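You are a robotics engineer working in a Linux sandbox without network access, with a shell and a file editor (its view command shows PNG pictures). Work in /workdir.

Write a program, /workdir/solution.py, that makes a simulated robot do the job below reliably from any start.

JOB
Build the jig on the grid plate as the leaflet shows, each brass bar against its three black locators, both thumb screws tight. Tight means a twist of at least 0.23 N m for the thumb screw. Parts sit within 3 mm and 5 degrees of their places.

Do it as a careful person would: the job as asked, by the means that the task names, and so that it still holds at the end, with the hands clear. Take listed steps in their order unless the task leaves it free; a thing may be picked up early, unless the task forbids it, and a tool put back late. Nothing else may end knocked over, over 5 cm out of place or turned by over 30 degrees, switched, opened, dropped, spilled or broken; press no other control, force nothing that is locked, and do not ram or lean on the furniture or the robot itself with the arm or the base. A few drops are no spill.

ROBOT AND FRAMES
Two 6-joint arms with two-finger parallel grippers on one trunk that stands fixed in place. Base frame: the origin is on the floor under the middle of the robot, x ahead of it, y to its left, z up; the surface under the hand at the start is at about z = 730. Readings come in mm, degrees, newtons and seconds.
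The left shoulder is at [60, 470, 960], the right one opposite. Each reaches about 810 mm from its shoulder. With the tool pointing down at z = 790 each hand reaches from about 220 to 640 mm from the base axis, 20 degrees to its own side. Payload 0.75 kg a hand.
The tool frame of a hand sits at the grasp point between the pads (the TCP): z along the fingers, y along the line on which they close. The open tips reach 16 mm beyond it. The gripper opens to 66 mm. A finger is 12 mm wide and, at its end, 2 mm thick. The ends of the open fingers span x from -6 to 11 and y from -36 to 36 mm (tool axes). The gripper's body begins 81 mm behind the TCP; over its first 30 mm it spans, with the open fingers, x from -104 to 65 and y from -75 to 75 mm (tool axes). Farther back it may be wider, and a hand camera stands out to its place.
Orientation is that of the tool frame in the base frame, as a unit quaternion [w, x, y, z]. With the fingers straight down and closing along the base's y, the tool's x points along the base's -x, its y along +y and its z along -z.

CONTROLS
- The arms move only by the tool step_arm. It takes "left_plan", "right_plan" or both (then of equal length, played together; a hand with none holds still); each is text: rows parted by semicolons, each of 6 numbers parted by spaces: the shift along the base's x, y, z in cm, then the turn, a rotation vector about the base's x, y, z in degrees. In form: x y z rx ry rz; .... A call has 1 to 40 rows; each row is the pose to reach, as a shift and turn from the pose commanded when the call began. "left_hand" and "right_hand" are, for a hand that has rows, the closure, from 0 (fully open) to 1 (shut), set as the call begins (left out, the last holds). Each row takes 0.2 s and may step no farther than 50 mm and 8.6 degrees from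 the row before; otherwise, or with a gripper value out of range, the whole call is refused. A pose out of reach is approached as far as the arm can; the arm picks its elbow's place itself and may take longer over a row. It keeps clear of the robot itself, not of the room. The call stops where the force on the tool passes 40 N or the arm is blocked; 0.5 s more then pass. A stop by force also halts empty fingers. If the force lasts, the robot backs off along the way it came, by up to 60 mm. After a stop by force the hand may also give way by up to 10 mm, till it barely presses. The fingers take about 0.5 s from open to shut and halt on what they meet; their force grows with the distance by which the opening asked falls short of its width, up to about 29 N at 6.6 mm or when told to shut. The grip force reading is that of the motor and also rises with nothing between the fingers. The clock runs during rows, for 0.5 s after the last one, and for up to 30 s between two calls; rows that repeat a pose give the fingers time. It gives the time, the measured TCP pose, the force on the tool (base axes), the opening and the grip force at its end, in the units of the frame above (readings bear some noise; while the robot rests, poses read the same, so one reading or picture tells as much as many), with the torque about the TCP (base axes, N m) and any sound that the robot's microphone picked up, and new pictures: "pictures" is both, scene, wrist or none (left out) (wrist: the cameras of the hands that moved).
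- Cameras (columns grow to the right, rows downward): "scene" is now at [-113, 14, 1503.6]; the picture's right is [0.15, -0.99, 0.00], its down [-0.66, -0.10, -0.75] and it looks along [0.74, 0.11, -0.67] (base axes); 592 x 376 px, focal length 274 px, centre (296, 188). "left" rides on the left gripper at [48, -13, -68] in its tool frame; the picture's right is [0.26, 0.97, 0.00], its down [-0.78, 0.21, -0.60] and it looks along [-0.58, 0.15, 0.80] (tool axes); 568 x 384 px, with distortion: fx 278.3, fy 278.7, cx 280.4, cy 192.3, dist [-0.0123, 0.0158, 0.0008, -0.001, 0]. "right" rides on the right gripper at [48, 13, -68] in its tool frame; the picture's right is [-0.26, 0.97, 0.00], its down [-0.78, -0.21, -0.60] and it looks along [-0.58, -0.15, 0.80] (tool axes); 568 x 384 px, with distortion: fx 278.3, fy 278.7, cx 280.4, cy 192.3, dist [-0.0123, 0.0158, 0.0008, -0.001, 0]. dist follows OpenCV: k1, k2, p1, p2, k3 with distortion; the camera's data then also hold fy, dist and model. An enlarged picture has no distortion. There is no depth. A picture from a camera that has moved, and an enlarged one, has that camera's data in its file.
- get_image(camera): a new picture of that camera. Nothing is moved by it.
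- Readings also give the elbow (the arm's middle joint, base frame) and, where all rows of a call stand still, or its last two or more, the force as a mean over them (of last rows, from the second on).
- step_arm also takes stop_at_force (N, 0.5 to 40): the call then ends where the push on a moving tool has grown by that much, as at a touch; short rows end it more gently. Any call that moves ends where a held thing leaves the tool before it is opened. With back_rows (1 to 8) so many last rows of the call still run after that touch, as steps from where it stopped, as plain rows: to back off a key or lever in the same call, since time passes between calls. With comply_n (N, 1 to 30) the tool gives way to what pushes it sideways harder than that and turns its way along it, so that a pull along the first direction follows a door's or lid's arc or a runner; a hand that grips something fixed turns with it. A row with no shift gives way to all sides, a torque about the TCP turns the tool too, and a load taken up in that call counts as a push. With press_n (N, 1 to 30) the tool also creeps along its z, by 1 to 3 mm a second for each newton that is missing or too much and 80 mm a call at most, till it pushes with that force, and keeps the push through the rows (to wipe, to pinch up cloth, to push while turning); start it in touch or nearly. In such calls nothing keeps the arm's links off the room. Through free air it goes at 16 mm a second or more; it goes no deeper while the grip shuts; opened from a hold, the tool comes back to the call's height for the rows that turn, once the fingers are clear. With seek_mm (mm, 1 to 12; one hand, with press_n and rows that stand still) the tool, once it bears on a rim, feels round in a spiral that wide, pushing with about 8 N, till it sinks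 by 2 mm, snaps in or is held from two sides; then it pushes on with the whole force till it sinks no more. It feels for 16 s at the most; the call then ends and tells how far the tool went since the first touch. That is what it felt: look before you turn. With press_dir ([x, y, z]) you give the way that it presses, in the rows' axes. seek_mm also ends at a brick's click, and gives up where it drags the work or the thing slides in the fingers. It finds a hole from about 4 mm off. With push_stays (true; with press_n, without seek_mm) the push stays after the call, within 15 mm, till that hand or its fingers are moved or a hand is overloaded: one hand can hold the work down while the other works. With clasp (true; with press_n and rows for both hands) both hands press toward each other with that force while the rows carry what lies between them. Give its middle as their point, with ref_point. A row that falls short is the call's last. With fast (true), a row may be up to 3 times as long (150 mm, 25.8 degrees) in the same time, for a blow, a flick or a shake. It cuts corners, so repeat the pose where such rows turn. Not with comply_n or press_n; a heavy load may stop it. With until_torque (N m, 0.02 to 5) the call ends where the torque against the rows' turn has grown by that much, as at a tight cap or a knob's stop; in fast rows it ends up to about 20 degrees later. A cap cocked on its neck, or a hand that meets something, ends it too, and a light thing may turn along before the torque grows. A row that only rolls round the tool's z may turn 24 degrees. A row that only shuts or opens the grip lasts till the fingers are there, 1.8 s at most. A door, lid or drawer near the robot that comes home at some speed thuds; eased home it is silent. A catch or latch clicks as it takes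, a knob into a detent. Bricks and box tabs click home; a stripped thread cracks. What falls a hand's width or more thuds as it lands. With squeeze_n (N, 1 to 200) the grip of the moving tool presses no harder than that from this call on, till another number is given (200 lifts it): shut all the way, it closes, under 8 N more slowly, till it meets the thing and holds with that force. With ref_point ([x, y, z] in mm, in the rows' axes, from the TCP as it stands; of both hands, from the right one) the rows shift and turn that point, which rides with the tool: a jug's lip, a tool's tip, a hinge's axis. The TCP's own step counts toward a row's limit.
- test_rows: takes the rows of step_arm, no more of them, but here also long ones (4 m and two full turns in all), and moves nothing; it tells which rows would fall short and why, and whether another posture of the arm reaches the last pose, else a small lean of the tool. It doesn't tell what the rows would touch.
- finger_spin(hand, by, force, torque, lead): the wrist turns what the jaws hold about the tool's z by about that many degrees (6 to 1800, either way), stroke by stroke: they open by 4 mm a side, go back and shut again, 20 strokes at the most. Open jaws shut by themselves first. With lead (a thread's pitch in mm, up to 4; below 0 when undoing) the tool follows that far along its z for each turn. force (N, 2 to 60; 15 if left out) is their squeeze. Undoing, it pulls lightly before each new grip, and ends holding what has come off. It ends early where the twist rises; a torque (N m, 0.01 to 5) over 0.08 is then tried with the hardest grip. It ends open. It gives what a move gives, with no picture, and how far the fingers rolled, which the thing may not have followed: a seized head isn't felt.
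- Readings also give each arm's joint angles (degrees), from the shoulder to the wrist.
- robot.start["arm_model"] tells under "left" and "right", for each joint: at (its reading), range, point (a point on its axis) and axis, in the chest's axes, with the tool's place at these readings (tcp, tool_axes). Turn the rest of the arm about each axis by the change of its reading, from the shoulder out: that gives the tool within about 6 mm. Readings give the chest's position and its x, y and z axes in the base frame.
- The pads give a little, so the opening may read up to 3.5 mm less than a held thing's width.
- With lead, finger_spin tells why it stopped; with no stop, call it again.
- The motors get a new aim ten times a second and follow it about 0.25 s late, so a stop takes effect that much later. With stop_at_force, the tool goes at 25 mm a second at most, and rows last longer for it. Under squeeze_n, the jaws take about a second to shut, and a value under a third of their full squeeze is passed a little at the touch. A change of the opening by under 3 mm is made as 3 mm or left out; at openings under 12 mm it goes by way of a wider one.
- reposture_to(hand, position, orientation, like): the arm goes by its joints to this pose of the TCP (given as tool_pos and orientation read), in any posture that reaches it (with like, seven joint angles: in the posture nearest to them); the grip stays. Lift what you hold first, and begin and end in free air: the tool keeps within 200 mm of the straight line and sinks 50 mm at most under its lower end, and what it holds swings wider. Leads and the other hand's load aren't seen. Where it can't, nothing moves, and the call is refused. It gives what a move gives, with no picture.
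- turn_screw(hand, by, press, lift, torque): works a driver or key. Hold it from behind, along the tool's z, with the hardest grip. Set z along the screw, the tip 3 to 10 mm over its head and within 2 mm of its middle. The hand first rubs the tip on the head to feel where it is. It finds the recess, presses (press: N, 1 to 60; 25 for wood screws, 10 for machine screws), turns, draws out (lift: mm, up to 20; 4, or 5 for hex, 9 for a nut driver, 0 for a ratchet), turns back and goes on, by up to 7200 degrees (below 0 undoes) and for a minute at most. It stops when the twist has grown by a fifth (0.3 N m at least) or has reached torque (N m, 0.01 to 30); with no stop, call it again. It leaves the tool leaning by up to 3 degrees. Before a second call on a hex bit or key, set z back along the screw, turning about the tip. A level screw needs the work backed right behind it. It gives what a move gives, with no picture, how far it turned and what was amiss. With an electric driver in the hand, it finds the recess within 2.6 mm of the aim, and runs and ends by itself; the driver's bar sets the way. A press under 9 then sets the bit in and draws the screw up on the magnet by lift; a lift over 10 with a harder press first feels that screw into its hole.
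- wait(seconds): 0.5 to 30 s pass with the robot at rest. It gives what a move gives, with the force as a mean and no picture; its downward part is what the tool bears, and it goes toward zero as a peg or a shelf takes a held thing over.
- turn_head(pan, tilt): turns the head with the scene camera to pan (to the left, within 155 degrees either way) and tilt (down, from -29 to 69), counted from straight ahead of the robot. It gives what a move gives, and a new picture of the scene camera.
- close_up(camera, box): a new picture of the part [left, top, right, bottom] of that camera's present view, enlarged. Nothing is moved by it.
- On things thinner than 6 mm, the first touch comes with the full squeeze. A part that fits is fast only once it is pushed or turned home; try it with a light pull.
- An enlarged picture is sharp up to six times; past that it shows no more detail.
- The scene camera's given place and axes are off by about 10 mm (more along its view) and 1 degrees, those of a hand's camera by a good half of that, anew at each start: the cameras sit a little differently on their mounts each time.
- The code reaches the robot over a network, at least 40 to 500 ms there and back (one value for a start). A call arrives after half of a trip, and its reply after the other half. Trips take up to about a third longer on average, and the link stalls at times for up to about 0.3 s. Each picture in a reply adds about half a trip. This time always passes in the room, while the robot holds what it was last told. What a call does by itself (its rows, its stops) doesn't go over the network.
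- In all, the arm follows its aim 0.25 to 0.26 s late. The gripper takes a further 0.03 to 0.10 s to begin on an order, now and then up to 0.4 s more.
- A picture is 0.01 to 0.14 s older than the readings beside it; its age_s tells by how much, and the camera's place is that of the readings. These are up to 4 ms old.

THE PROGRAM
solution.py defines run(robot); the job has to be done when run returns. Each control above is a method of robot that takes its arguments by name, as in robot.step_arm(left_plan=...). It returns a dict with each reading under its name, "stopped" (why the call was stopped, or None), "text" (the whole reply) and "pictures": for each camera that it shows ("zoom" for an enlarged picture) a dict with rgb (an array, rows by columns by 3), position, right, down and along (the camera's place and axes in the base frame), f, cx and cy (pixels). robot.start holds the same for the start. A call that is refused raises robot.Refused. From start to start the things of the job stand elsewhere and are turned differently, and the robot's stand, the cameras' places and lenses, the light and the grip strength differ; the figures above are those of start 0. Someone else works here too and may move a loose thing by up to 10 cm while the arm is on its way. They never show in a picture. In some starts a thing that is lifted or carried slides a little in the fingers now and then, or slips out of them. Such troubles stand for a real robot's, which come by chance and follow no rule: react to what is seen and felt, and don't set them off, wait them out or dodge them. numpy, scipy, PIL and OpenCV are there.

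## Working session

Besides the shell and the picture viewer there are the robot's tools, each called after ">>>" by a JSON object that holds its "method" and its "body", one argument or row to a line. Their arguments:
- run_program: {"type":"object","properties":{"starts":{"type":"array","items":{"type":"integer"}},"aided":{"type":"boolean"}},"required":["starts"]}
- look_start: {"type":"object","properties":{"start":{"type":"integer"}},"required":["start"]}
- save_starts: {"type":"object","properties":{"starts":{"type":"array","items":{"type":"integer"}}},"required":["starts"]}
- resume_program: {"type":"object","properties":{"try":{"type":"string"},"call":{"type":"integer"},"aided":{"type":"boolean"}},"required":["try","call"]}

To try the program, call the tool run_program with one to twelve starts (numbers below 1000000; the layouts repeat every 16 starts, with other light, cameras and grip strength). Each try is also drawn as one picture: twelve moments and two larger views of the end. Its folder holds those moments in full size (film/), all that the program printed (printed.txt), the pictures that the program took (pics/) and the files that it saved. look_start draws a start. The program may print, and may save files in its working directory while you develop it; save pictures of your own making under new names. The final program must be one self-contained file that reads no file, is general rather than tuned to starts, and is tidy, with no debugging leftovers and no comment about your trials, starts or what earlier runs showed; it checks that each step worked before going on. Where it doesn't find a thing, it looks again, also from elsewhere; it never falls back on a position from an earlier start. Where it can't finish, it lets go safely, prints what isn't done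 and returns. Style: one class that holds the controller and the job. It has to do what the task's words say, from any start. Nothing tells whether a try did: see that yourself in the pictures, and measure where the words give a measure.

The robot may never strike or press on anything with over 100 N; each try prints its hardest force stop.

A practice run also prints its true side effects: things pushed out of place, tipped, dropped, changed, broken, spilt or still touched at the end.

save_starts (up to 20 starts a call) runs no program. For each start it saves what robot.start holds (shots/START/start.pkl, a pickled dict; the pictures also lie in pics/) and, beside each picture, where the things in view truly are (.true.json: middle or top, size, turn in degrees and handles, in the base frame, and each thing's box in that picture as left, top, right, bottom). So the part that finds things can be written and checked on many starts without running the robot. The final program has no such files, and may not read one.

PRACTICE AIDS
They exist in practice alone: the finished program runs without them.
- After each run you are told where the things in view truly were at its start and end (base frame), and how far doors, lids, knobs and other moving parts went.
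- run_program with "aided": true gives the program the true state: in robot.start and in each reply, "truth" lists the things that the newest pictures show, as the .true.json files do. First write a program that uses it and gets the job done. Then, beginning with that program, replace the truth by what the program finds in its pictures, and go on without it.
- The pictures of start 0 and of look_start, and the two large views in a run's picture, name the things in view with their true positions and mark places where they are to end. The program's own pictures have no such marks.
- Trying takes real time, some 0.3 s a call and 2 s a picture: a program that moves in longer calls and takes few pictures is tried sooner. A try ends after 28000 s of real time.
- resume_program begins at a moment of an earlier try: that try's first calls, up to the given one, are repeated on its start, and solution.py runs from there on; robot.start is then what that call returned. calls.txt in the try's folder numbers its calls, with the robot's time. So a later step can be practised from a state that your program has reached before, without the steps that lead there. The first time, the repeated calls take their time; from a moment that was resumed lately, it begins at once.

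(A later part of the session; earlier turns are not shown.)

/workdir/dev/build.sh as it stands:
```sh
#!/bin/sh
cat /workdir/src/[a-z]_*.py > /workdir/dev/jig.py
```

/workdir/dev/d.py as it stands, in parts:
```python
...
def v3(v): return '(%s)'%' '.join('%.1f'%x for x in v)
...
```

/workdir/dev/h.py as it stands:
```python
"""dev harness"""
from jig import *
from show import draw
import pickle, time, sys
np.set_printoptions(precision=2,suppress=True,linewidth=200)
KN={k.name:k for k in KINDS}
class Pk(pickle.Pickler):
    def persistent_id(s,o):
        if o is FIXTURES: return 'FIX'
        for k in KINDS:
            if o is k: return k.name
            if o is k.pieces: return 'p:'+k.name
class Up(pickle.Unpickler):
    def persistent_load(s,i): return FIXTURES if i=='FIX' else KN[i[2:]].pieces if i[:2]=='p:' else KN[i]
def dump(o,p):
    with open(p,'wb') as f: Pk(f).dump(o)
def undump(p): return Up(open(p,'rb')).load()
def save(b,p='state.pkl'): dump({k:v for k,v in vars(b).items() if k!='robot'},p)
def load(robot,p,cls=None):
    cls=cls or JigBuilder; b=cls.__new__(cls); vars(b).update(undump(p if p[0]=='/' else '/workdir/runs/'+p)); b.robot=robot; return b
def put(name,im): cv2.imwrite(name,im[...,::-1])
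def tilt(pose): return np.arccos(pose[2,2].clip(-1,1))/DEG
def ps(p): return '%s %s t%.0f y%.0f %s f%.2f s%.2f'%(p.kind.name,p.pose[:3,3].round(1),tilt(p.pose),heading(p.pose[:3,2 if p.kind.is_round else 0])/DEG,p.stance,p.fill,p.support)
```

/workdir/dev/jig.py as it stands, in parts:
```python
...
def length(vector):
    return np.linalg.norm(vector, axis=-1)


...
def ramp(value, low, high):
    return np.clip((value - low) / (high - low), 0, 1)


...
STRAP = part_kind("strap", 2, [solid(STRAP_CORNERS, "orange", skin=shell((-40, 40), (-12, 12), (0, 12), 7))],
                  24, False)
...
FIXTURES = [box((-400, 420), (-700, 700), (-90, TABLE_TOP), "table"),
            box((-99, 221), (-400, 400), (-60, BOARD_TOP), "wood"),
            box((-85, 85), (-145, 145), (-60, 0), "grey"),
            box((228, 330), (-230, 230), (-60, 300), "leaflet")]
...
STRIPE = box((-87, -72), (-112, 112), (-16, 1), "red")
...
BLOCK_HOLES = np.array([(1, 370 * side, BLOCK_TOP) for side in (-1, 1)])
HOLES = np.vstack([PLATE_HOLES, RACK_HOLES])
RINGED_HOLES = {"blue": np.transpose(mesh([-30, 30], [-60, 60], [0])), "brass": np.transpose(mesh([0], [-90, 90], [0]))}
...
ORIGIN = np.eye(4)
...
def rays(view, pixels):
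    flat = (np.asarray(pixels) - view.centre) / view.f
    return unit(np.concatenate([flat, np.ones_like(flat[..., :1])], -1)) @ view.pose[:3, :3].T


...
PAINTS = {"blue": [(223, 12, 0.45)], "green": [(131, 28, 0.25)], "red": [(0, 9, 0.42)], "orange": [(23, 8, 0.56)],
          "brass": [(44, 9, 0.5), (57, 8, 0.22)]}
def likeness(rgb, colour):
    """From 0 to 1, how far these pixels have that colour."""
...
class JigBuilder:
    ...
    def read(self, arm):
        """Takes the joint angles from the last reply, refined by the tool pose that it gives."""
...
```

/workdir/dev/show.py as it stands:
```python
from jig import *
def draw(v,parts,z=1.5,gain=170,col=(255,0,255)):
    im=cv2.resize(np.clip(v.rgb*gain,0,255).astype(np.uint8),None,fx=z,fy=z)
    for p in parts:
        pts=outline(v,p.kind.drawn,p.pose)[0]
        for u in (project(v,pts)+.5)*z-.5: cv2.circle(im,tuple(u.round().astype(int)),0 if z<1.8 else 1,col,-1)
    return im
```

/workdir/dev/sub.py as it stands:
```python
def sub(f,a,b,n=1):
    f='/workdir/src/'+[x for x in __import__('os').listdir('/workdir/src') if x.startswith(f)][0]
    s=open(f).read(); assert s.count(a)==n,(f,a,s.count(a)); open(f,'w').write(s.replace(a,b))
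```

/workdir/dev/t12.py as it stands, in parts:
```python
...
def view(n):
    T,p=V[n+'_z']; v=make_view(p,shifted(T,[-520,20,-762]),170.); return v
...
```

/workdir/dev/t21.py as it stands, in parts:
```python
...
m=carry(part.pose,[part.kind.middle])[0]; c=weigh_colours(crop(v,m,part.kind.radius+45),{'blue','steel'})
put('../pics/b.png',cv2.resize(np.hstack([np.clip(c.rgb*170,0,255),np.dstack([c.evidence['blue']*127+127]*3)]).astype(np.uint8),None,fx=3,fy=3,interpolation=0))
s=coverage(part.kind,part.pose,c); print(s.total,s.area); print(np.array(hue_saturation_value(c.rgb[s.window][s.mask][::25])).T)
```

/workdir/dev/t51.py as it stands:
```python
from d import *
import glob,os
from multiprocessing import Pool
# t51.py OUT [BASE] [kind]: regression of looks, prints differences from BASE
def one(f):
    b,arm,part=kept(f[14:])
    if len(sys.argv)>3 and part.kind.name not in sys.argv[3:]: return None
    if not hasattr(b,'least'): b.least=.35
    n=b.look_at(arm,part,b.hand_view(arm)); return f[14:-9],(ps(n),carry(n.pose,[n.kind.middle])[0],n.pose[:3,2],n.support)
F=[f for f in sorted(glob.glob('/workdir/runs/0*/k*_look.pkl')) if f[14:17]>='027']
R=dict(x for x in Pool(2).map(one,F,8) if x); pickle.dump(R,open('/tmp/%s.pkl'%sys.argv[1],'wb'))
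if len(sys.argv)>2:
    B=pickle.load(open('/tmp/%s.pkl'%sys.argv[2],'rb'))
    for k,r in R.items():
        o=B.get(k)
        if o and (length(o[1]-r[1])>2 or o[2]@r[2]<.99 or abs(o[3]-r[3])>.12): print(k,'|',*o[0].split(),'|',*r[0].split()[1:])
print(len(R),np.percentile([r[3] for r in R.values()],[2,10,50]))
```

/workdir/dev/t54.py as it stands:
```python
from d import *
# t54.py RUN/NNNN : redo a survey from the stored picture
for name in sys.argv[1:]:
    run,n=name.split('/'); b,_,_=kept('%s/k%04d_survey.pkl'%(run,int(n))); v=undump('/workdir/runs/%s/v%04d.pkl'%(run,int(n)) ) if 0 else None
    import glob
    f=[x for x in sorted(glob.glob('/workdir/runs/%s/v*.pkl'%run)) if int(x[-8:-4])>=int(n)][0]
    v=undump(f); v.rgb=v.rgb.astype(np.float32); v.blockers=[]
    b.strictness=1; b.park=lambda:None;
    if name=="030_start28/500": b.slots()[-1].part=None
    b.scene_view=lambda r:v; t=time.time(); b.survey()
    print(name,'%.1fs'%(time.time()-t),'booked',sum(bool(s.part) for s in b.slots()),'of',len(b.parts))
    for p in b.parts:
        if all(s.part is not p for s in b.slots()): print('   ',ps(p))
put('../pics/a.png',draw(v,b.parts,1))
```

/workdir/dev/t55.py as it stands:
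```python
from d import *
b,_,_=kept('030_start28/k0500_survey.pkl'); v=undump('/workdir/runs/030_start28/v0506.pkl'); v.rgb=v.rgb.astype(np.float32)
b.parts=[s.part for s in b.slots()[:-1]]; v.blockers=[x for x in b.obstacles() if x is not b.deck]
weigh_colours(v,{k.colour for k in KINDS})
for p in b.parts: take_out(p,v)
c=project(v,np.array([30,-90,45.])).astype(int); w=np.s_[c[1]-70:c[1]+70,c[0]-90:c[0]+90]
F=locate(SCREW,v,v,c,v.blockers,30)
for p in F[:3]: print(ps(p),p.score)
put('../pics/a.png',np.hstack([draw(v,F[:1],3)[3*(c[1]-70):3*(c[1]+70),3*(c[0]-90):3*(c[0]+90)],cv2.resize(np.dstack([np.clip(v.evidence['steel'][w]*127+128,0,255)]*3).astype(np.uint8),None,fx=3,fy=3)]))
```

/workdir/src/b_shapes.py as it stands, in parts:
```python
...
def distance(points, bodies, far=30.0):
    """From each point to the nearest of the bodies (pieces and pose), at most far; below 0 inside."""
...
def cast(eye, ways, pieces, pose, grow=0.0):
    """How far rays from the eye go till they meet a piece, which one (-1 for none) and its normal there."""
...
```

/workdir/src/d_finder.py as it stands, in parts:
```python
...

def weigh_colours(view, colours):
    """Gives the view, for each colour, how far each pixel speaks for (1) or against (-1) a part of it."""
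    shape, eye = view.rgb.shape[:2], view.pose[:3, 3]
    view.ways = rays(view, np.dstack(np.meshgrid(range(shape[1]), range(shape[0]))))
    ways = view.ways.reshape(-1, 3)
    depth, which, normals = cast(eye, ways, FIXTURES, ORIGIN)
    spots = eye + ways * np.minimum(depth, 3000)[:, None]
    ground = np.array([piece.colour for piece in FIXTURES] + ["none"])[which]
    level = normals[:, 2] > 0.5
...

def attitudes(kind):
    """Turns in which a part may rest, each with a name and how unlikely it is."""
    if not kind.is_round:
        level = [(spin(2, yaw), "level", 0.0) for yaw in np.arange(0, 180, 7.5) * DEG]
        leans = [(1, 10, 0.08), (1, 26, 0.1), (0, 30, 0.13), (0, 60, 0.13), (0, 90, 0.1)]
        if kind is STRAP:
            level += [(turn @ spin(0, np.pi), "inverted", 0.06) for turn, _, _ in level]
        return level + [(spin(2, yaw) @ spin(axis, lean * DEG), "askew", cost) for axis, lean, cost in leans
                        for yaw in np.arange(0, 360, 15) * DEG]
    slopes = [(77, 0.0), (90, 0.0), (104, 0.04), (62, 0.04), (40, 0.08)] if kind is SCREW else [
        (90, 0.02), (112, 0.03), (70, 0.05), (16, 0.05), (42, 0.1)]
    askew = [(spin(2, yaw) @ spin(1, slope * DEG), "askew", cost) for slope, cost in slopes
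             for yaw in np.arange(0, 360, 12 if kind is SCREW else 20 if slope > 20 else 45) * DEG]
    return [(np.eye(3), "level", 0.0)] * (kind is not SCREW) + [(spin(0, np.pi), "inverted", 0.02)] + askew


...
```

View /workdir/pics/a.png

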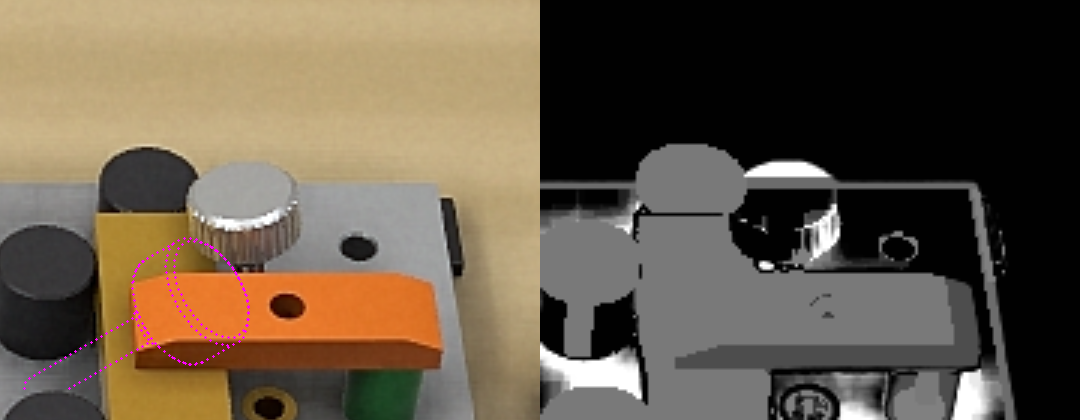

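```bash
cd /workdir/dev; export OMP_NUM_THREADS=1; cat > e.py <<'E'
s=open('/workdir/src/d_finder.py').read()
a=s.index('def weigh_colours'); z=s.index('def attitudes')
s=s[:a]+'''def steel_evidence(view, smooth, ground, level):
    """Where bare steel shows, by its knurl or as a grey darker than its ground, and how far other pixels deny it."""
    value, patch = view.rgb.max(2), np.ones((5, 5), np.uint8)
    expected = np.zeros_like(value)
    for face in [(ground == name) & (level == top) for name in ("grey", "white") for top in (False, True)]:
        expected[face] = np.percentile(value[face], 60) if face.any() else 0
    low, high = cv2.erode(expected, patch), cv2.dilate(expected, patch)
    darkest, brightest = (cv2.morphologyEx(value, way, patch) for way in (cv2.MORPH_OPEN, cv2.MORPH_CLOSE))
    knurled = ramp(cv2.medianBlur((brightest - darkest) / (brightest + 0.2), 5), 0.12, 0.22)
    shadow = np.where(ground == "white", 0.6, 0.7)
    plain = (high > 0) * ramp(darkest / (low + 1e-3), shadow, shadow + 0.18)
    grey, shady = likeness(smooth, "steel"), (high > 0) & ((low < 0.8 * high) | ~level)
    return np.maximum(grey * (1 - plain) * ~shady, knurled), 1 - grey * np.where(shady, 0.85, 0.5 * (ground == "grey"))


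def weigh_colours(view, colours):
    """Gives the view, for each colour, how far each pixel speaks for (1) or against (-1) a part of it."""
    shape, eye = view.rgb.shape[:2], view.pose[:3, 3]
    view.ways = rays(view, np.dstack(np.meshgrid(range(shape[1]), range(shape[0]))))
    ways = view.ways.reshape(-1, 3)
    depth, which, normals = cast(eye, ways, FIXTURES, ORIGIN)
    spots = eye + view.ways * np.minimum(depth, 3000).reshape(*shape, 1)
    ground = np.array([piece.colour for piece in FIXTURES] + ["none"])[which].reshape(shape)
    dark = (ground == "black") | (cKDTree(np.vstack([HOLES, BLOCK_HOLES])).query(spots, distance_upper_bound=12)[0] < 6)
    marks = {"black": dark, "steel": dark, "red": distance(spots, [([STRIPE], ORIGIN)], 1.0) < 0,
             **{colour: length(abs(spots) - holes[-1]) < 9.5 for colour, holes in RINGED_HOLES.items()}}
    blind = (view.rgb.max(2) == 0) | np.isin(ground, ["leaflet", "none"]) | (abs(spots[..., :2]) > [240, 560]).any(2)
    for pieces, pose in view.blockers:
        if pieces is not FIXTURES:
            reach = cast(eye, ways, pieces, pose, 1.0)[0]
            blind |= (reach < depth).reshape(shape) & (pieces[0].colour == "finger")
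            depth = np.minimum(depth, reach)
    view.depth, view.evidence = depth.reshape(shape), {}
    smooth = cv2.GaussianBlur(view.rgb, (0, 0), 0.6)
    painted = np.max([likeness(smooth, colour) for colour in PAINTS], 0)
    for colour in colours:
        evidence, against = (steel_evidence(view, smooth, ground, normals[:, 2].reshape(shape) > 0.5)
                             if colour == "steel" else (likeness(smooth, colour), 1))
        evidence = evidence - (1 - evidence) * against * (1 - 0.6 * painted) * np.where(ground == "white", 0.6, 1)
        marked = cv2.dilate(marks.get(colour, blind).astype(np.uint8), np.ones((3, 3))) > 0
        view.evidence[colour] = np.where(blind | marked & (evidence > -0.5), 0, evidence).astype(np.float32)
    return view


'''+s[z:]
open('/workdir/src/d_finder.py','w').write(s)
E
python3 e.py; sh build.sh; python3 t55.py; python3 t54.py 030_start28/500;  python3 t55.py >/dev/null; cat > t56.py <<'E'
from d import *
v=undump('/workdir/runs/'+sys.argv[1]); v.rgb=v.rgb.astype(np.float32); v.blockers=[(FIXTURES,ORIGIN)]
weigh_colours(v,{'steel'}); im=np.vstack([draw(v,[],1),np.dstack([np.clip(v.evidence['steel']*127+128,0,255)]*3).astype(np.uint8)]); put('../pics/b.png',im)
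E
python3 t56.py 030_start28/v0506.pkl
```

```text
thumb screw [ 21.1 -86.2  41.2] t31 y84 askew f0.23 s0.45 269.3956686086167
thumb screw [ 19.8 -85.6  42.1] t28 y85 askew f0.23 s0.45 260.7997313425912
thumb screw [ 39.9 -85.   33.7] t48 y162 askew f0.26 s0.47 258.2457204517835
030_start28/500 16.1s booked 19 of 19
```

View /workdir/pics/b.png

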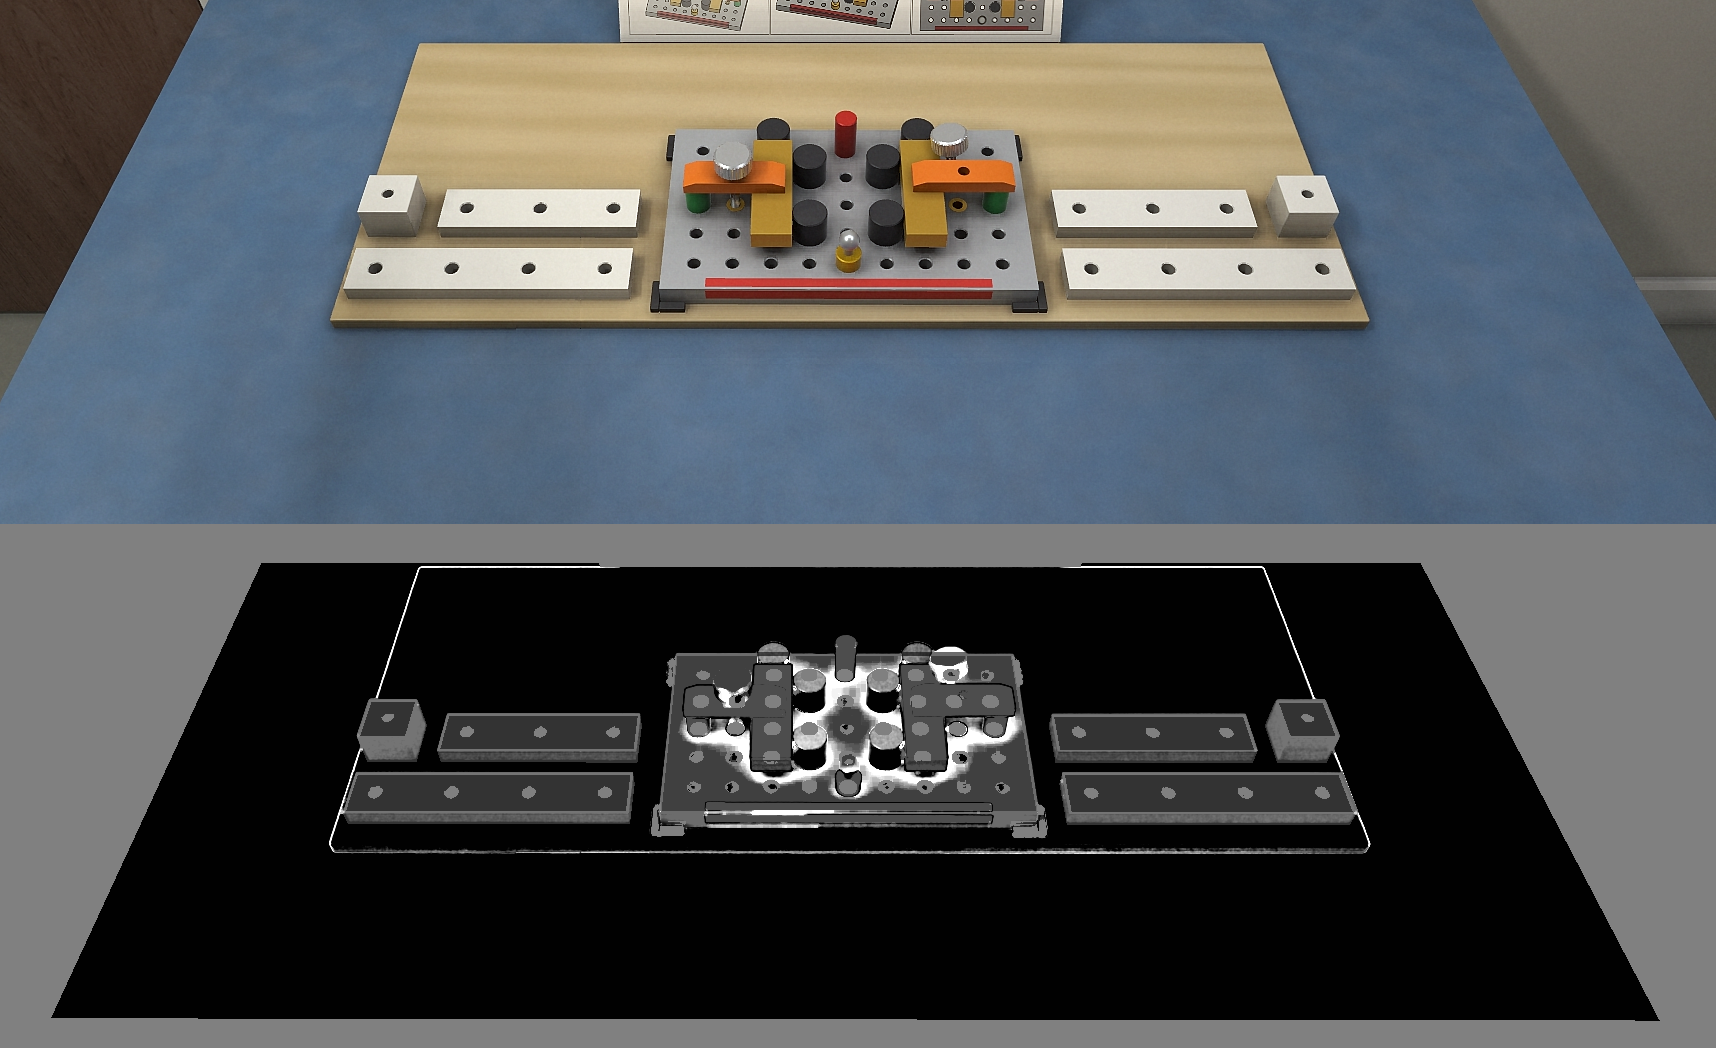

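```bash
cd /workdir/dev; export OMP_NUM_THREADS=1; cat > e.py <<'E'
s=open('/workdir/src/d_finder.py').read()
a=s.index('def steel_evidence'); z=s.index('def weigh_colours')
s=s[:a]+'''def steel_evidence(view, smooth, ground, level):
    """Where bare steel shows, by its knurl or as a grey that its ground has not, and how far other pixels deny it."""
    value, patch = view.rgb.max(2), np.ones((5, 5), np.uint8)
    darkest, brightest = (cv2.morphologyEx(value, way, patch) for way in (cv2.MORPH_OPEN, cv2.MORPH_CLOSE))
    knurled = ramp(cv2.medianBlur((brightest - darkest) / (brightest + 0.2), 5), 0.12, 0.22)
    rack = (ground == "white") & level
    white = np.percentile(value[rack], 60) if rack.any() else np.inf
    alike = cv2.dilate((np.isin(ground, ["grey", "white"]) & ~rack).astype(np.uint8), patch) > 0
    plain = cv2.dilate(rack.astype(np.uint8), patch) * ramp(darkest / white, 0.6, 0.78)
    grey = likeness(smooth, "steel")
    return np.maximum(grey * (1 - plain) * ~alike, knurled), 1 - 0.85 * grey * alike


'''+s[z:]
open('/workdir/src/d_finder.py','w').write(s)
E
python3 e.py; sh build.sh; python3 t55.py; python3 t54.py 030_start28/500;  python3 t56.py 030_start28/v0506.pkl; python3 -c "
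import cv2; im=cv2.imread('../pics/b.png'); cv2.imwrite('../pics/b.png',im[560:880,300:1400])"
```

```text
thumb screw [ 19.5 -82.7  42.1] t98 y2 askew f0.21 s0.40 282.11130439878815
thumb screw [ 34.1 -83.3  37.7] t40 y165 askew f0.34 s0.40 275.78991480132834
thumb screw [ 24.4 -82.3  48.6] t135 y0 askew f0.33 s0.42 268.4971057728551
030_start28/500 6.9s booked 19 of 20
    thumb screw [ 33.4 -80.3  37.8] t40 y-177 askew f0.33 s0.40
```

View /workdir/pics/b.png

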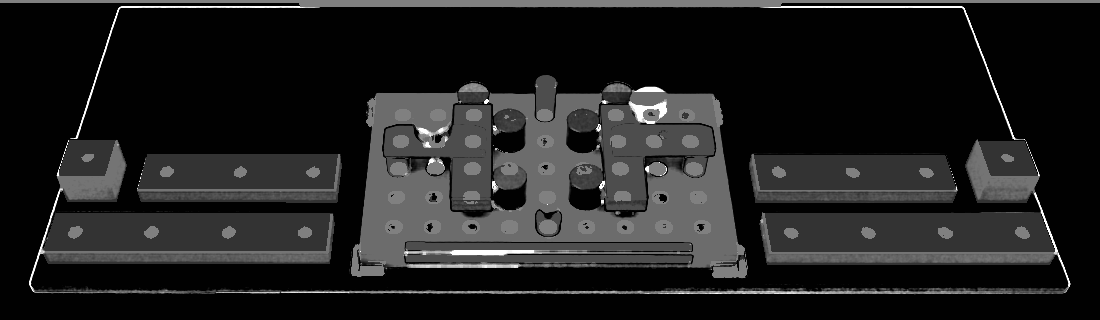

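```bash
cd /workdir/dev; export OMP_NUM_THREADS=1; cat > e.py <<'E'
from sub import sub
sub('d','holes[misses < 7]','holes[misses < 0.4 * kind.width]')
E
python3 e.py; sh build.sh; (python3 t11.py 0 1 2 3 4 5 6 7 > /tmp/s1.txt &  python3 t11.py 8 9 10 11 12 13 14 15 > /tmp/s2.txt; wait); cat /tmp/s1.txt /tmp/s2.txt | sed 's/thumb screw//; s/  */ /g' | cut -c1-260; python3 -c "
import pickle; a=pickle.load(open('/tmp/v2.pkl','rb')); a.update(pickle.load(open('/tmp/v3.pkl','rb'))); pickle.dump(a,open('/tmp/v3.pkl','wb'))"; python3 t51.py v4 v3
```

```text
0 n=20 14.0s || crew [ -53 -334 7] 76 f0.78 s0.65; crew [-131 309 -17] 90 f0.40 s0.52;
1 n=20 10.1s | locator [-175. 216.] d1 tilt 179/180 f0.49 s0.84 || crew [-94 396 -5] 89 f0.66 s0.81; crew [ -64 -429 -19] 77 f0.51 s0.74;
2 n=20 9.5s || crew [ -28 -422 -19] 77 f0.51 s0.77; crew [-109 346 -8] 126 f0.53 s0.38;
3 n=20 7.7s || crew [ -32 -390 -6] 83 f0.66 s0.75; crew [-122 354 -15] 96 f0.62 s0.45;
4 n=20 7.8s | locator [-32. 243.] d10 tilt 83/15 f0.83 s0.74 || crew [ 12 -459 -19] 77 f0.68 s0.57; crew [-61 392 4] 73 f0.49 s0.49;
5 n=20 7.2s || crew [ 1 -371 26] 1 f0.80 s0.84; crew [-153 374 -17] 90 f0.27 s0.47;
6 n=20 6.1s || crew [-106 -412 -17] 87 f0.75 s0.70; crew [-13 406 -12] 106 f0.80 s0.64;
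7 n=20 6.3s || crew [ 2 370 26] 1 f0.83 s0.85; crew [ 28 -391 -5] 87 f0.59 s0.84;
8 n=20 7.9s || crew [ 2 -371 26] 1 f0.81 s0.82; crew [-38 464 -17] 87 f0.58 s0.62;
9 n=20 8.6s | strap [ 41. -399.] d18 tilt 87/0 f0.47 s0.58 || crew [ 2 370 26] 1 f0.78 s0.83; crew [ -35 -488 -19] 77 f0.69 s0.51;
10 n=20 7.2s || crew [ 2 -370 26] 1 f0.84 s0.87; crew [ -4 458 -19] 77 f0.60 s0.83;
11 n=20 6.6s || crew [-35 481 -18] 77 f0.76 s0.70; crew [ 1 -371 26] 1 f0.77 s0.84;
12 n=20 6.2s || crew [ 1 -371 26] 0 f0.80 s0.84; crew [-117 423 -16] 92 f0.73 s0.64;
13 n=20 6.1s || crew [-118 488 -18] 77 f0.80 s0.71; crew [-131 -491 -18] 77 f0.80 s0.60;
14 n=20 8.0s | locator [-110. 297.] d1 tilt 95/96 f0.50 s0.64 || crew [-115 389 -17] 90 f0.71 s0.66; crew [ -53 -363 5] 64 f0.82 s0.67;
15 n=20 6.8s || crew [ -34 -403 -16] 91 f0.74 s0.67; crew [-70 471 -19] 77 f0.45 s0.57;
027_start15/k0423 | brass bar [-184.5 -253. -32. ] t0 y-30 level f0.66 s0.57 | bar [-184.8 -252.9 -32.3] t1 y-30 askew f0.65 s0.74
027_start15/k0433 | brass bar [-184.4 -252.7 -31.9] t1 y-30 level f0.64 s0.53 | bar [-184.6 -252.8 -32.3] t1 y-30 askew f0.63 s0.71
027_start15/k0443 | brass bar [-184.6 -252.6 -31.9] t1 y-30 level f0.70 s0.54 | bar [-184.7 -252.9 -32.4] t0 y-30 askew f0.71 s0.76
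027_start15/k0453 | brass bar [-184.7 -252.3 -31.7] t2 y-30 level f0.66 s0.50 | bar [-184.8 -252.8 -32.4] t1 y-30 askew f0.66 s0.75
027_start15/k0463 | brass bar [-184.7 -251.9 -31.5] t2 y-30 level f0.62 s0.45 | bar [-184.8 -252.6 -32.4] t1 y-30 askew f0.63 s0.70
027_start15/k0473 | brass bar [-184.7 -252.1 -31.4] t3 y-30 level f0.68 s0.47 | bar [-184.8 -252.8 -32.3] t1 y150 askew f0.69 s0.76
027_start4/k0380 | strap [130. 421. -32.] t0 y-1 level f0.74 s0.57 | [130.4 420.9 -32.5] t1 y-1 askew f0.74 s0.76
027_start9/k0379 | brass bar [ 90.4 -223.4 -19.5] t2 y158 level f0.84 s0.64 | bar [ 90.3 -224.1 -19.9] t0 y158 level f0.87 s0.79
028_start2/k0338 | brass bar [-185.7 253.5 -32.2] t0 y-120 level f0.78 s0.74 | bar [-185.6 253.4 -32.5] t0 y-120 askew f0.78 s0.91
028_start6/k0441 | thumb screw [ -9.7 405.6 -16.1] t94 y53 askew f0.83 s0.47 | screw [-11. 404.1 -15.5] t95 y53 askew f0.78 s0.54
028_start7/k0469 | brass bar [ 105.5 -210.4 -20. ] t0 y0 level f0.78 s0.64 | bar [ 105.3 -210.3 -20.1] t0 y-180 askew f0.76 s0.81
028_start7/k0486 | brass bar [ 100.4 -212.6 -20. ] t0 y0 level f0.82 s0.65 | bar [ 100.4 -212.6 -20.3] t0 y-180 askew f0.80 s0.87
028_start7/k0532 | strap [ 180.3 -307.9 -20.1] t0 y164 askew f0.80 s0.54 | [ 170.7 -305.1 -8.1] t180 y163 askew f0.69 s0.43
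028_start8/k0380 | brass bar [ 138.3 -133.8 -20. ] t0 y62 level f0.78 s0.65 | bar [ 138.3 -133.6 -20.4] t1 y-118 askew f0.77 s0.88
029_start29/k0405 | brass bar [ 104.6 -209.8 -20.1] t0 y0 level f0.84 s0.72 | bar [ 104.5 -209.7 -20.3] t0 y-180 askew f0.83 s0.88
030_start16/k0536 | thumb screw [ -52.2 -340.2 10.8] t95 y141 askew f0.65 s0.38 | screw [ -56.6 -335. 5.4] t67 y146 askew f0.77 s0.53
030_start26/k0348 | brass bar [ 71.2 220.2 -20.1] t0 y1 level f0.81 s0.70 | bar [ 69.7 220.7 -13. ] t8 y1 askew f0.78 s0.96
030_start26/k0371 | brass bar [ 87. 224.3 -20. ] t0 y-0 level f0.71 s0.30 | bar [ 70.6 219.8 -14.3] t7 y-1 askew f0.73 s0.53
030_start26/k0381 | brass bar [ 71. 220.2 -20.1] t0 y1 level f0.80 s0.69 | bar [ 69.4 220.5 -13.1] t9 y1 askew f0.77 s0.97
030_start26/k0392 | brass bar [ 71.7 218.7 -19.8] t0 y3 level f0.83 s0.67 | bar [ 69.5 220.6 -13.3] t8 y1 askew f0.80 s0.93
736 [0.55 0.64 0.8 ]/workdir/dev/jig.py:591: RuntimeWarning: divide by zero encountered in divide
  plain = cv2.dilate(rack.astype(np.uint8), patch) * ramp(darkest / white, 0.6, 0.78)
/workdir/dev/jig.py:591: RuntimeWarning: invalid value encountered in divide
  plain = cv2.dilate(rack.astype(np.uint8), patch) * ramp(darkest / white, 0.6, 0.78)
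/workdir/dev/jig.py:591: RuntimeWarning: divide by zero encountered in divide
  plain = cv2.dilate(rack.astype(np.uint8), patch) * ramp(darkest / white, 0.6, 0.78)
/workdir/dev/jig.py:591: RuntimeWarning: invalid value encountered in divide
  plain = cv2.dilate(rack.astype(np.uint8), patch) * ramp(darkest / white, 0.6, 0.78)
```

```bash
cd /workdir/dev; export OMP_NUM_THREADS=1; cat > e.py <<'E'
from sub import sub
sub('d','rack = (ground == "white") & level\n','rack = (ground == "white") & level & (value > 0.1)\n')
sub('d','''        cost = -0.15 * (kind.is_round and guess.support > 0.55) + 0.06 * (guess.pose[2, 2] < 0 and kind is STRAP)
''','''        cost = -0.15 * (kind.is_round and guess.support > 0.55)
''')
sub('d','"inverted", 0.06) for','"inverted", 0.0) for')
sub('d','''    score = (max(seen.total, 0) + 80) * (0.6 + support) *''','''    if kind is STRAP and pose[2, 2] < 0:
        cost += 0.05 + 0.2 * ramp(support, 0.65, 0.45)
    score = (max(seen.total, 0) + 80) * (0.25 + support) *''')
E
python3 e.py; sh build.sh; (python3 t11.py 0 1 2 3 4 5 6 7 > /tmp/s1.txt &  python3 t11.py 8 9 10 11 12 13 14 15 > /tmp/s2.txt; wait); cat /tmp/s1.txt /tmp/s2.txt | sed 's/thumb screw//; s/  */ /g' | cut -c1-260;  python3 t51.py v5 v4
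```

```text
0 n=20 12.0s || crew [ -53 -334 7] 76 f0.78 s0.65; crew [-131 309 -17] 90 f0.40 s0.52;
1 n=20 8.3s | locator [-175. 216.] d1 tilt 179/180 f0.49 s0.84 || crew [-94 396 -5] 89 f0.66 s0.81; crew [ -64 -429 -19] 77 f0.51 s0.74;
2 n=20 9.0s || crew [ -28 -422 -19] 77 f0.51 s0.77; crew [-109 346 -8] 126 f0.53 s0.38;
3 n=20 7.7s || crew [ -32 -390 -6] 83 f0.66 s0.75; crew [-122 354 -15] 96 f0.62 s0.45;
4 n=20 8.4s || crew [ 12 -459 -19] 77 f0.68 s0.57; crew [-61 392 4] 73 f0.49 s0.49;
5 n=20 7.9s || crew [ 1 -371 26] 1 f0.80 s0.84; crew [-153 374 -17] 90 f0.27 s0.47;
6 n=20 6.1s || crew [-106 -412 -17] 87 f0.75 s0.70; crew [-13 406 -12] 106 f0.80 s0.64;
7 n=20 6.3s || crew [ 2 370 26] 1 f0.83 s0.85; crew [ 28 -391 -5] 87 f0.59 s0.84;
8 n=20 6.2s || crew [ 2 -371 26] 1 f0.81 s0.82; crew [-38 464 -17] 87 f0.58 s0.62;
9 n=19 8.3s | strap [ 41. -399.] d756 tilt 0/0 f0.82 s0.87 || crew [ 2 370 26] 1 f0.78 s0.83; crew [ -34 -486 -18] 85 f0.71 s0.61;
10 n=20 5.9s || crew [ 2 -370 26] 1 f0.84 s0.87; crew [ -4 458 -19] 77 f0.60 s0.83;
11 n=20 6.1s || crew [-35 481 -18] 77 f0.76 s0.70; crew [ 1 -371 26] 1 f0.77 s0.84;
12 n=20 5.7s || crew [ 1 -371 26] 0 f0.80 s0.84; crew [-117 423 -16] 92 f0.73 s0.64;
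13 n=20 6.3s || crew [-118 488 -18] 77 f0.80 s0.71; crew [-131 -491 -18] 77 f0.80 s0.60;
14 n=20 8.7s | locator [-110. 297.] d1 tilt 95/96 f0.50 s0.64 || crew [-115 389 -17] 90 f0.71 s0.66; crew [ -53 -363 5] 64 f0.82 s0.67;
15 n=20 7.3s || crew [ -34 -403 -16] 91 f0.74 s0.67; crew [-70 471 -19] 77 f0.45 s0.57;
028_start7/k0323 | red pin [59.8 0.1 0.1] t0 y145 seated f0.00 s0.22 | pin [49. 7.2 15.1] t88 y80 askew f0.00 s0.36
028_start7/k0532 | strap [ 170.7 -305.1 -8.1] t180 y163 askew f0.69 s0.43 | [ 180.3 -307.9 -20.1] t0 y164 askew f0.80 s0.54
029_start30/k0431 | strap [ 88.5 384.4 -20. ] t0 y72 level f0.71 s0.60 | [ 87.7 384.3 -19.6] t4 y-108 askew f0.73 s0.74
029_start30/k0451 | strap [ 99.8 -313.6 -19.9] t0 y143 level f0.89 s0.68 | [ 100.1 -313.4 -20.1] t1 y-36 askew f0.88 s0.81
030_start26/k0334 | brass bar [ 105.2 -209.2 -20.1] t0 y-0 level f0.85 s0.71 | bar [ 105.5 -209.2 -20.6] t0 y-0 askew f0.87 s0.85
030_start26/k0359 | brass bar [ 70.7 219.1 -19.9] t0 y3 level f0.73 s0.61 | bar [ 69.5 219.1 -13.8] t8 y-179 askew f0.72 s0.90
030_start27/k0050 | pad [-140.2 -202.2 -20. ] t0 y44 level f-0.97 s0.00 | [-127.2 -251.3 -21.7] t71 y175 askew f-0.83 s0.03
030_start27/k0360 | strap [131.5 355.7 -20. ] t0 y12 level f0.85 s0.58 | [130.7 355. -19.9] t2 y12 askew f0.81 s0.75
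736 [0.55 0.64 0.81]
```

```bash
cd /workdir && wc -l src/* && cat dev/build.sh && cat dev/d.py && cat dev/t19.py && ls runs | tail -20
```

```text
  154 src/a_geometry.py
  170 src/b_shapes.py
  244 src/c_vision.py
  236 src/d_finder.py
   72 src/e_grips.py
   15 src/f_job.py
  275 src/m_control.py
  143 src/n_plan.py
  319 src/o_actions.py
  169 src/q_main.py
 1797 total
#!/bin/sh
cat /workdir/src/[a-z]_*.py > /workdir/dev/jig.py
"""logging subclass"""
from h import *
import jig, traceback
class Counter:
    def __init__(s,r,n=0): s.r=r; s.n=n; s.start=r.start; s.Refused=r.Refused
    def __getattr__(s,k):
        f=getattr(s.r,k)
        def g(**kw):
            s.n+=1; return f(**kw)
        return g
LOG=[None]
def log(*a):
    if LOG[0] is None: LOG[0]=open('log.txt','w')
    print(*a,file=LOG[0],flush=True)
def v3(v): return '(%s)'%' '.join('%.1f'%x for x in v)
def jpg(name,im): cv2.imwrite(name+'.jpg',im[...,::-1],[1,88])
class Enough(Exception): pass
ROWS=open('rows.txt','w') if __import__('os').path.basename(sys.argv[0])[:1]!='t' else None
class Dev(JigBuilder):
    verbose=False; limit=2000; most=11
    def tag(s): return 'c%d t%.0f'%(s.robot.n,s.reply['clock'])
    def force(s,a): return v3(s.reply[a.name+'_contact_force'])
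    def look_at(s,arm,part,view):
        s.keep('look',arm,part)
        t=time.process_time(); new=super().look_at(arm,part,view)
        log('  ',s.tag(),'look',ps(new),'d',v3(new.pose[:3,3]-part.pose[:3,3]),'%.1fs'%(time.process_time()-t))
        jpg('k%04d_look'%s.robot.n,draw(view,[new])); return new
    def look_in_hand(s,arm,view):
        s.keep('hand',arm,arm.held); e=arm.held.in_hand; sup=super().look_in_hand(arm,view); t=twist_to(s.tool(arm)@arm.held.in_hand,s.tool(arm)@e)
        k=arm.held.kind; ax=2 if k.is_round else 0
        log('  ',s.tag(),'hand s%.2f'%sup,'w%.1f'%arm.opening,v3(t[:3]),'%.1fdeg'%(np.arccos(min(1,e[:3,ax]@arm.held.in_hand[:3,ax]))/DEG))
        jpg('k%04d_hand'%s.robot.n,draw(view,[Record(kind=k,pose=s.held_pose(arm))])); return sup
    def plan_move(s,part,goal,*a,**k):
        t=time.process_time(); p=super().plan_move(part,goal,*a,**k)
        log('   plan',p and '%s c%.1f tilt%.0f az%.0f op%.0f %s'%(p.arm.name,p.cost,180-tilt(p.tool),heading(p.tool[:3,2])/DEG,p.opening,'direct' if p.goal is goal else 'via '+v3(p.goal.pose[:3,3])+p.goal.stance),'%.1fs'%(time.process_time()-t)); return p
    def plan_turn(s,part,*a):
        p=super().plan_turn(part,*a); log('   turn',p and '%s c%.1f tilt%.0f az%.0f by%.0f'%(p.arm.name,p.cost,180-tilt(p.tool),heading(p.tool[:3,2])/DEG,twist_to(p.turned,part.pose)[5]/DEG)); return p
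    def head_offset(s,arm,slot):
        try: o=super().head_offset(arm,slot)
        finally: jpg('k%04d_head'%s.robot.n,draw(s.hand_view(arm),[slot.part],1))
        log('  ',s.tag(),'head',v3(o)); return o
    def stroke(s,arm,tools,opening,**k):
        t=s.reply['clock']; r=super().stroke(arm,tools,opening,**k); m=twist_to(s.tool(arm),tools[-1])
        if 'pictures' not in k: log('     ',s.tag(),'stroke n%d'%len(tools),'%.1fs'%(s.reply['clock']-t),'Tz',r,'g',s.reply[arm.name+'_gripper_force'],'F',s.force(arm),'miss',v3(m[:3]),'%.1fdeg'%(m[5]/DEG))
        return r
    def send(s,arm,aims,*a,**k):
        if s.reply['clock']>s.limit or sum(x.failures for x in s.slots())>s.most: raise Enough()
        t=s.reply['clock']
        try: r=super().send(arm,aims,*a,**k)
        except Failed as e: log('     ',s.tag(),'STOP',str(e)[:90]); raise
        print(s.robot.n,len(aims),'%.1f'%(s.reply['clock']-t),file=ROWS)
        if not r: log('     ',s.tag(),'REACH')
        return r
    def in_place(s,slot,view):
        r=super().in_place(slot,view)
        if not r or not slot.kind.is_round: log('      in_place',r,ps(slot.part))
        return r
    def enter(s,arm,pose,mouth):
        n=s.robot.n; super().enter(arm,pose,mouth); log('  ',s.tag(),'entered after',s.robot.n-n)
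    def calibrate(s,a):
        super().calibrate(a); log(s.tag(),'calibrated',a.name,len(a.sightings),a.errors.round(1))
    def glide(s,arm,*goals,**k):
        r=super().glide(arm,*goals,**k)
        if s.verbose:
            m=twist_to(s.tool(arm),goals[-1]); log('     ',s.tag(),'glide miss',v3(m[:3]),v3(m[3:]/DEG),'F',s.force(arm),'part',v3(s.held_pose(arm)[:3,3]) if arm.held else '')
        return r
    def survey(s):
        t=time.process_time(); views=[]; old=[Record(**vars(p)) for p in s.parts]; orig=s.scene_view
        s.scene_view=lambda r:(views.append(orig(r)),views[-1])[1]
        s.keep('survey',None,None)
        try: super().survey()
        finally: del s.scene_view
        log(s.tag(),'survey %.1fs'%(time.process_time()-t),len(s.parts))
        for p in s.parts:
            if all(sl.part is not p for sl in s.slots()) and not any(o.kind is p.kind and lies_at(o,p.pose,2,.1) for o in old): log('     ',ps(p))
        jpg('k%04d_survey'%s.robot.n,draw(views[-1],s.parts,1)); v=views[-1]
        dump(Record(rgb=v.rgb.astype(np.float16),f=v.f,centre=v.centre,pose=v.pose),'v%04d.pkl'%s.robot.n)
        for sl in s.slots():
            if sl.part and not sl.kind.is_round and s.covered(sl): s.in_place(sl,v)
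    def fill(s,slot):
        s.save(); log(s.tag(),'FILL',slot.kind.name,v3(slot.pose[:3,3]))
        try: return super().fill(slot)
        except Failed as e: log(s.tag(),'FAILED',e); raise
        except Enough: raise
        except Exception as e: log(s.tag(),'FAILED CRASH',traceback.format_exc()); raise
    def seek(s,kind,near,bearing):
        log('  ',s.tag(),'seek',kind.name,v3(near)); return super().seek(kind,near,bearing)
    def keep(s,what,arm,part):
        dump(({k:v for k,v in vars(s).items() if k not in('robot','view','scene','get_ready','save','scene_view','send','head_offset')},arm,part),'k%04d_%s.pkl'%(s.robot.n,what))
    def save(s):
        dump({k:v for k,v in vars(s).items() if k not in('robot','view','send','head_offset')},'s%d.pkl'%s.robot.n)
def resume(robot,run,n,cls=Dev,f=None):
    b=load(Counter(robot,n),'%s/%s'%(run,f or 's%d.pkl'%n),cls)
    if not hasattr(b,'steps'): b.steps=leaflet_steps()
    return b
def kept(p):
    d,arm,part=undump('/workdir/runs/'+p); b=JigBuilder.__new__(JigBuilder); vars(b).update(d); return b,arm,part
def full(robot):
    b=Dev(Counter(robot))
    try: b.do_job()
    except Enough: print('ENOUGH')
    finally: fin(b)
def fin(b):
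    b.save(); log(b.tag(),'END'); ROWS.flush(); print(b.tag(),'filled',sum(s.done for s in b.slots()),'failures',sum(s.failures for s in b.slots()))
def go_on(robot,run,n):
    b=resume(robot,run,n); b.get_ready=lambda:None; b.save=lambda:dump({k:v for k,v in vars(b).items() if k not in('robot','view','get_ready','save','keep','survey')},'s%d.pkl'%b.robot.n)
    try: b.do_job()
    except Enough: print('ENOUGH')
    finally: fin(b)
from h import *
from scenes import PC
import os
S=pickle.load(open('scenes.pkl','rb'))
def builder(s):
    b=load(None,'015_start5/state.pkl'); d=np.r_[np.subtract((520,-20),PC[s]),0]
    for a in b.arms: a.zero=np.zeros(6); a.tip=np.eye(4); a.mount=frame(origin=a.shoulder-[*PC[s],762])
    b.deck=(b.deck[0],frame(origin=-np.r_[PC[s],762])); b.steps=leaflet_steps()
    f=f'/tmp/parts{s}.pkl'
    if not os.path.exists(f):
        v,T=S[s]; v.blockers=[(FIXTURES,ORIGIN)]; dump(find_parts(v,[(k,k.count) for k in KINDS],[],v.blockers),f)
    b.parts=undump(f); return b
if __name__=='__main__':
  for s in map(int,sys.argv[1:]):
    b=builder(s); txt='%d:'%s; t=time.time()
    for slot in b.slots():
        c=b.loose_parts(slot.kind)
        if not c: txt+=' [MISSING %s]'%slot.kind.name; continue
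        p=max(c,key=lambda p:p.pose[1,3]*np.sign(slot.pose[1,3])); rests=[]; hist=''; what='%s %s t%d y%d'%(p.kind.name,p.pose[:3,3].round().astype(int),tilt(p.pose),heading(p.pose[:3,2*p.kind.is_round])/DEG)
        for k in range(6):
            plan=b.plan_move(p,slot,rests) or b.plan_turn(p) or b.plan_move(p,slot,rests,slack=1.5)
            if plan is None: hist+=' NONE'; break
            if plan.goal is slot: hist+=' %.0f'%plan.cost if hist or plan.cost>6 else ''; break
            hist+=' turn' if plan.goal is None else ' via%.0f'%plan.cost
            p.pose=plan.turned if plan.goal is None else nudged(plan.goal.pose,np.r_[2,-2,-.5,0,0,.03])
        if hist: txt+=' [%s:%s]'%(what,hist)
        p.pose=slot.pose; slot.part=p
    print(txt,'%.0fs'%(time.time()-t),flush=True)
026_start0
026_start10
026_start3
026_start5
027_start1
027_start15
027_start4
027_start9
028_start2
028_start6
028_start7
028_start8
029_start25
029_start29
029_start30
029_start31
030_start16
030_start26
030_start27
030_start28
```

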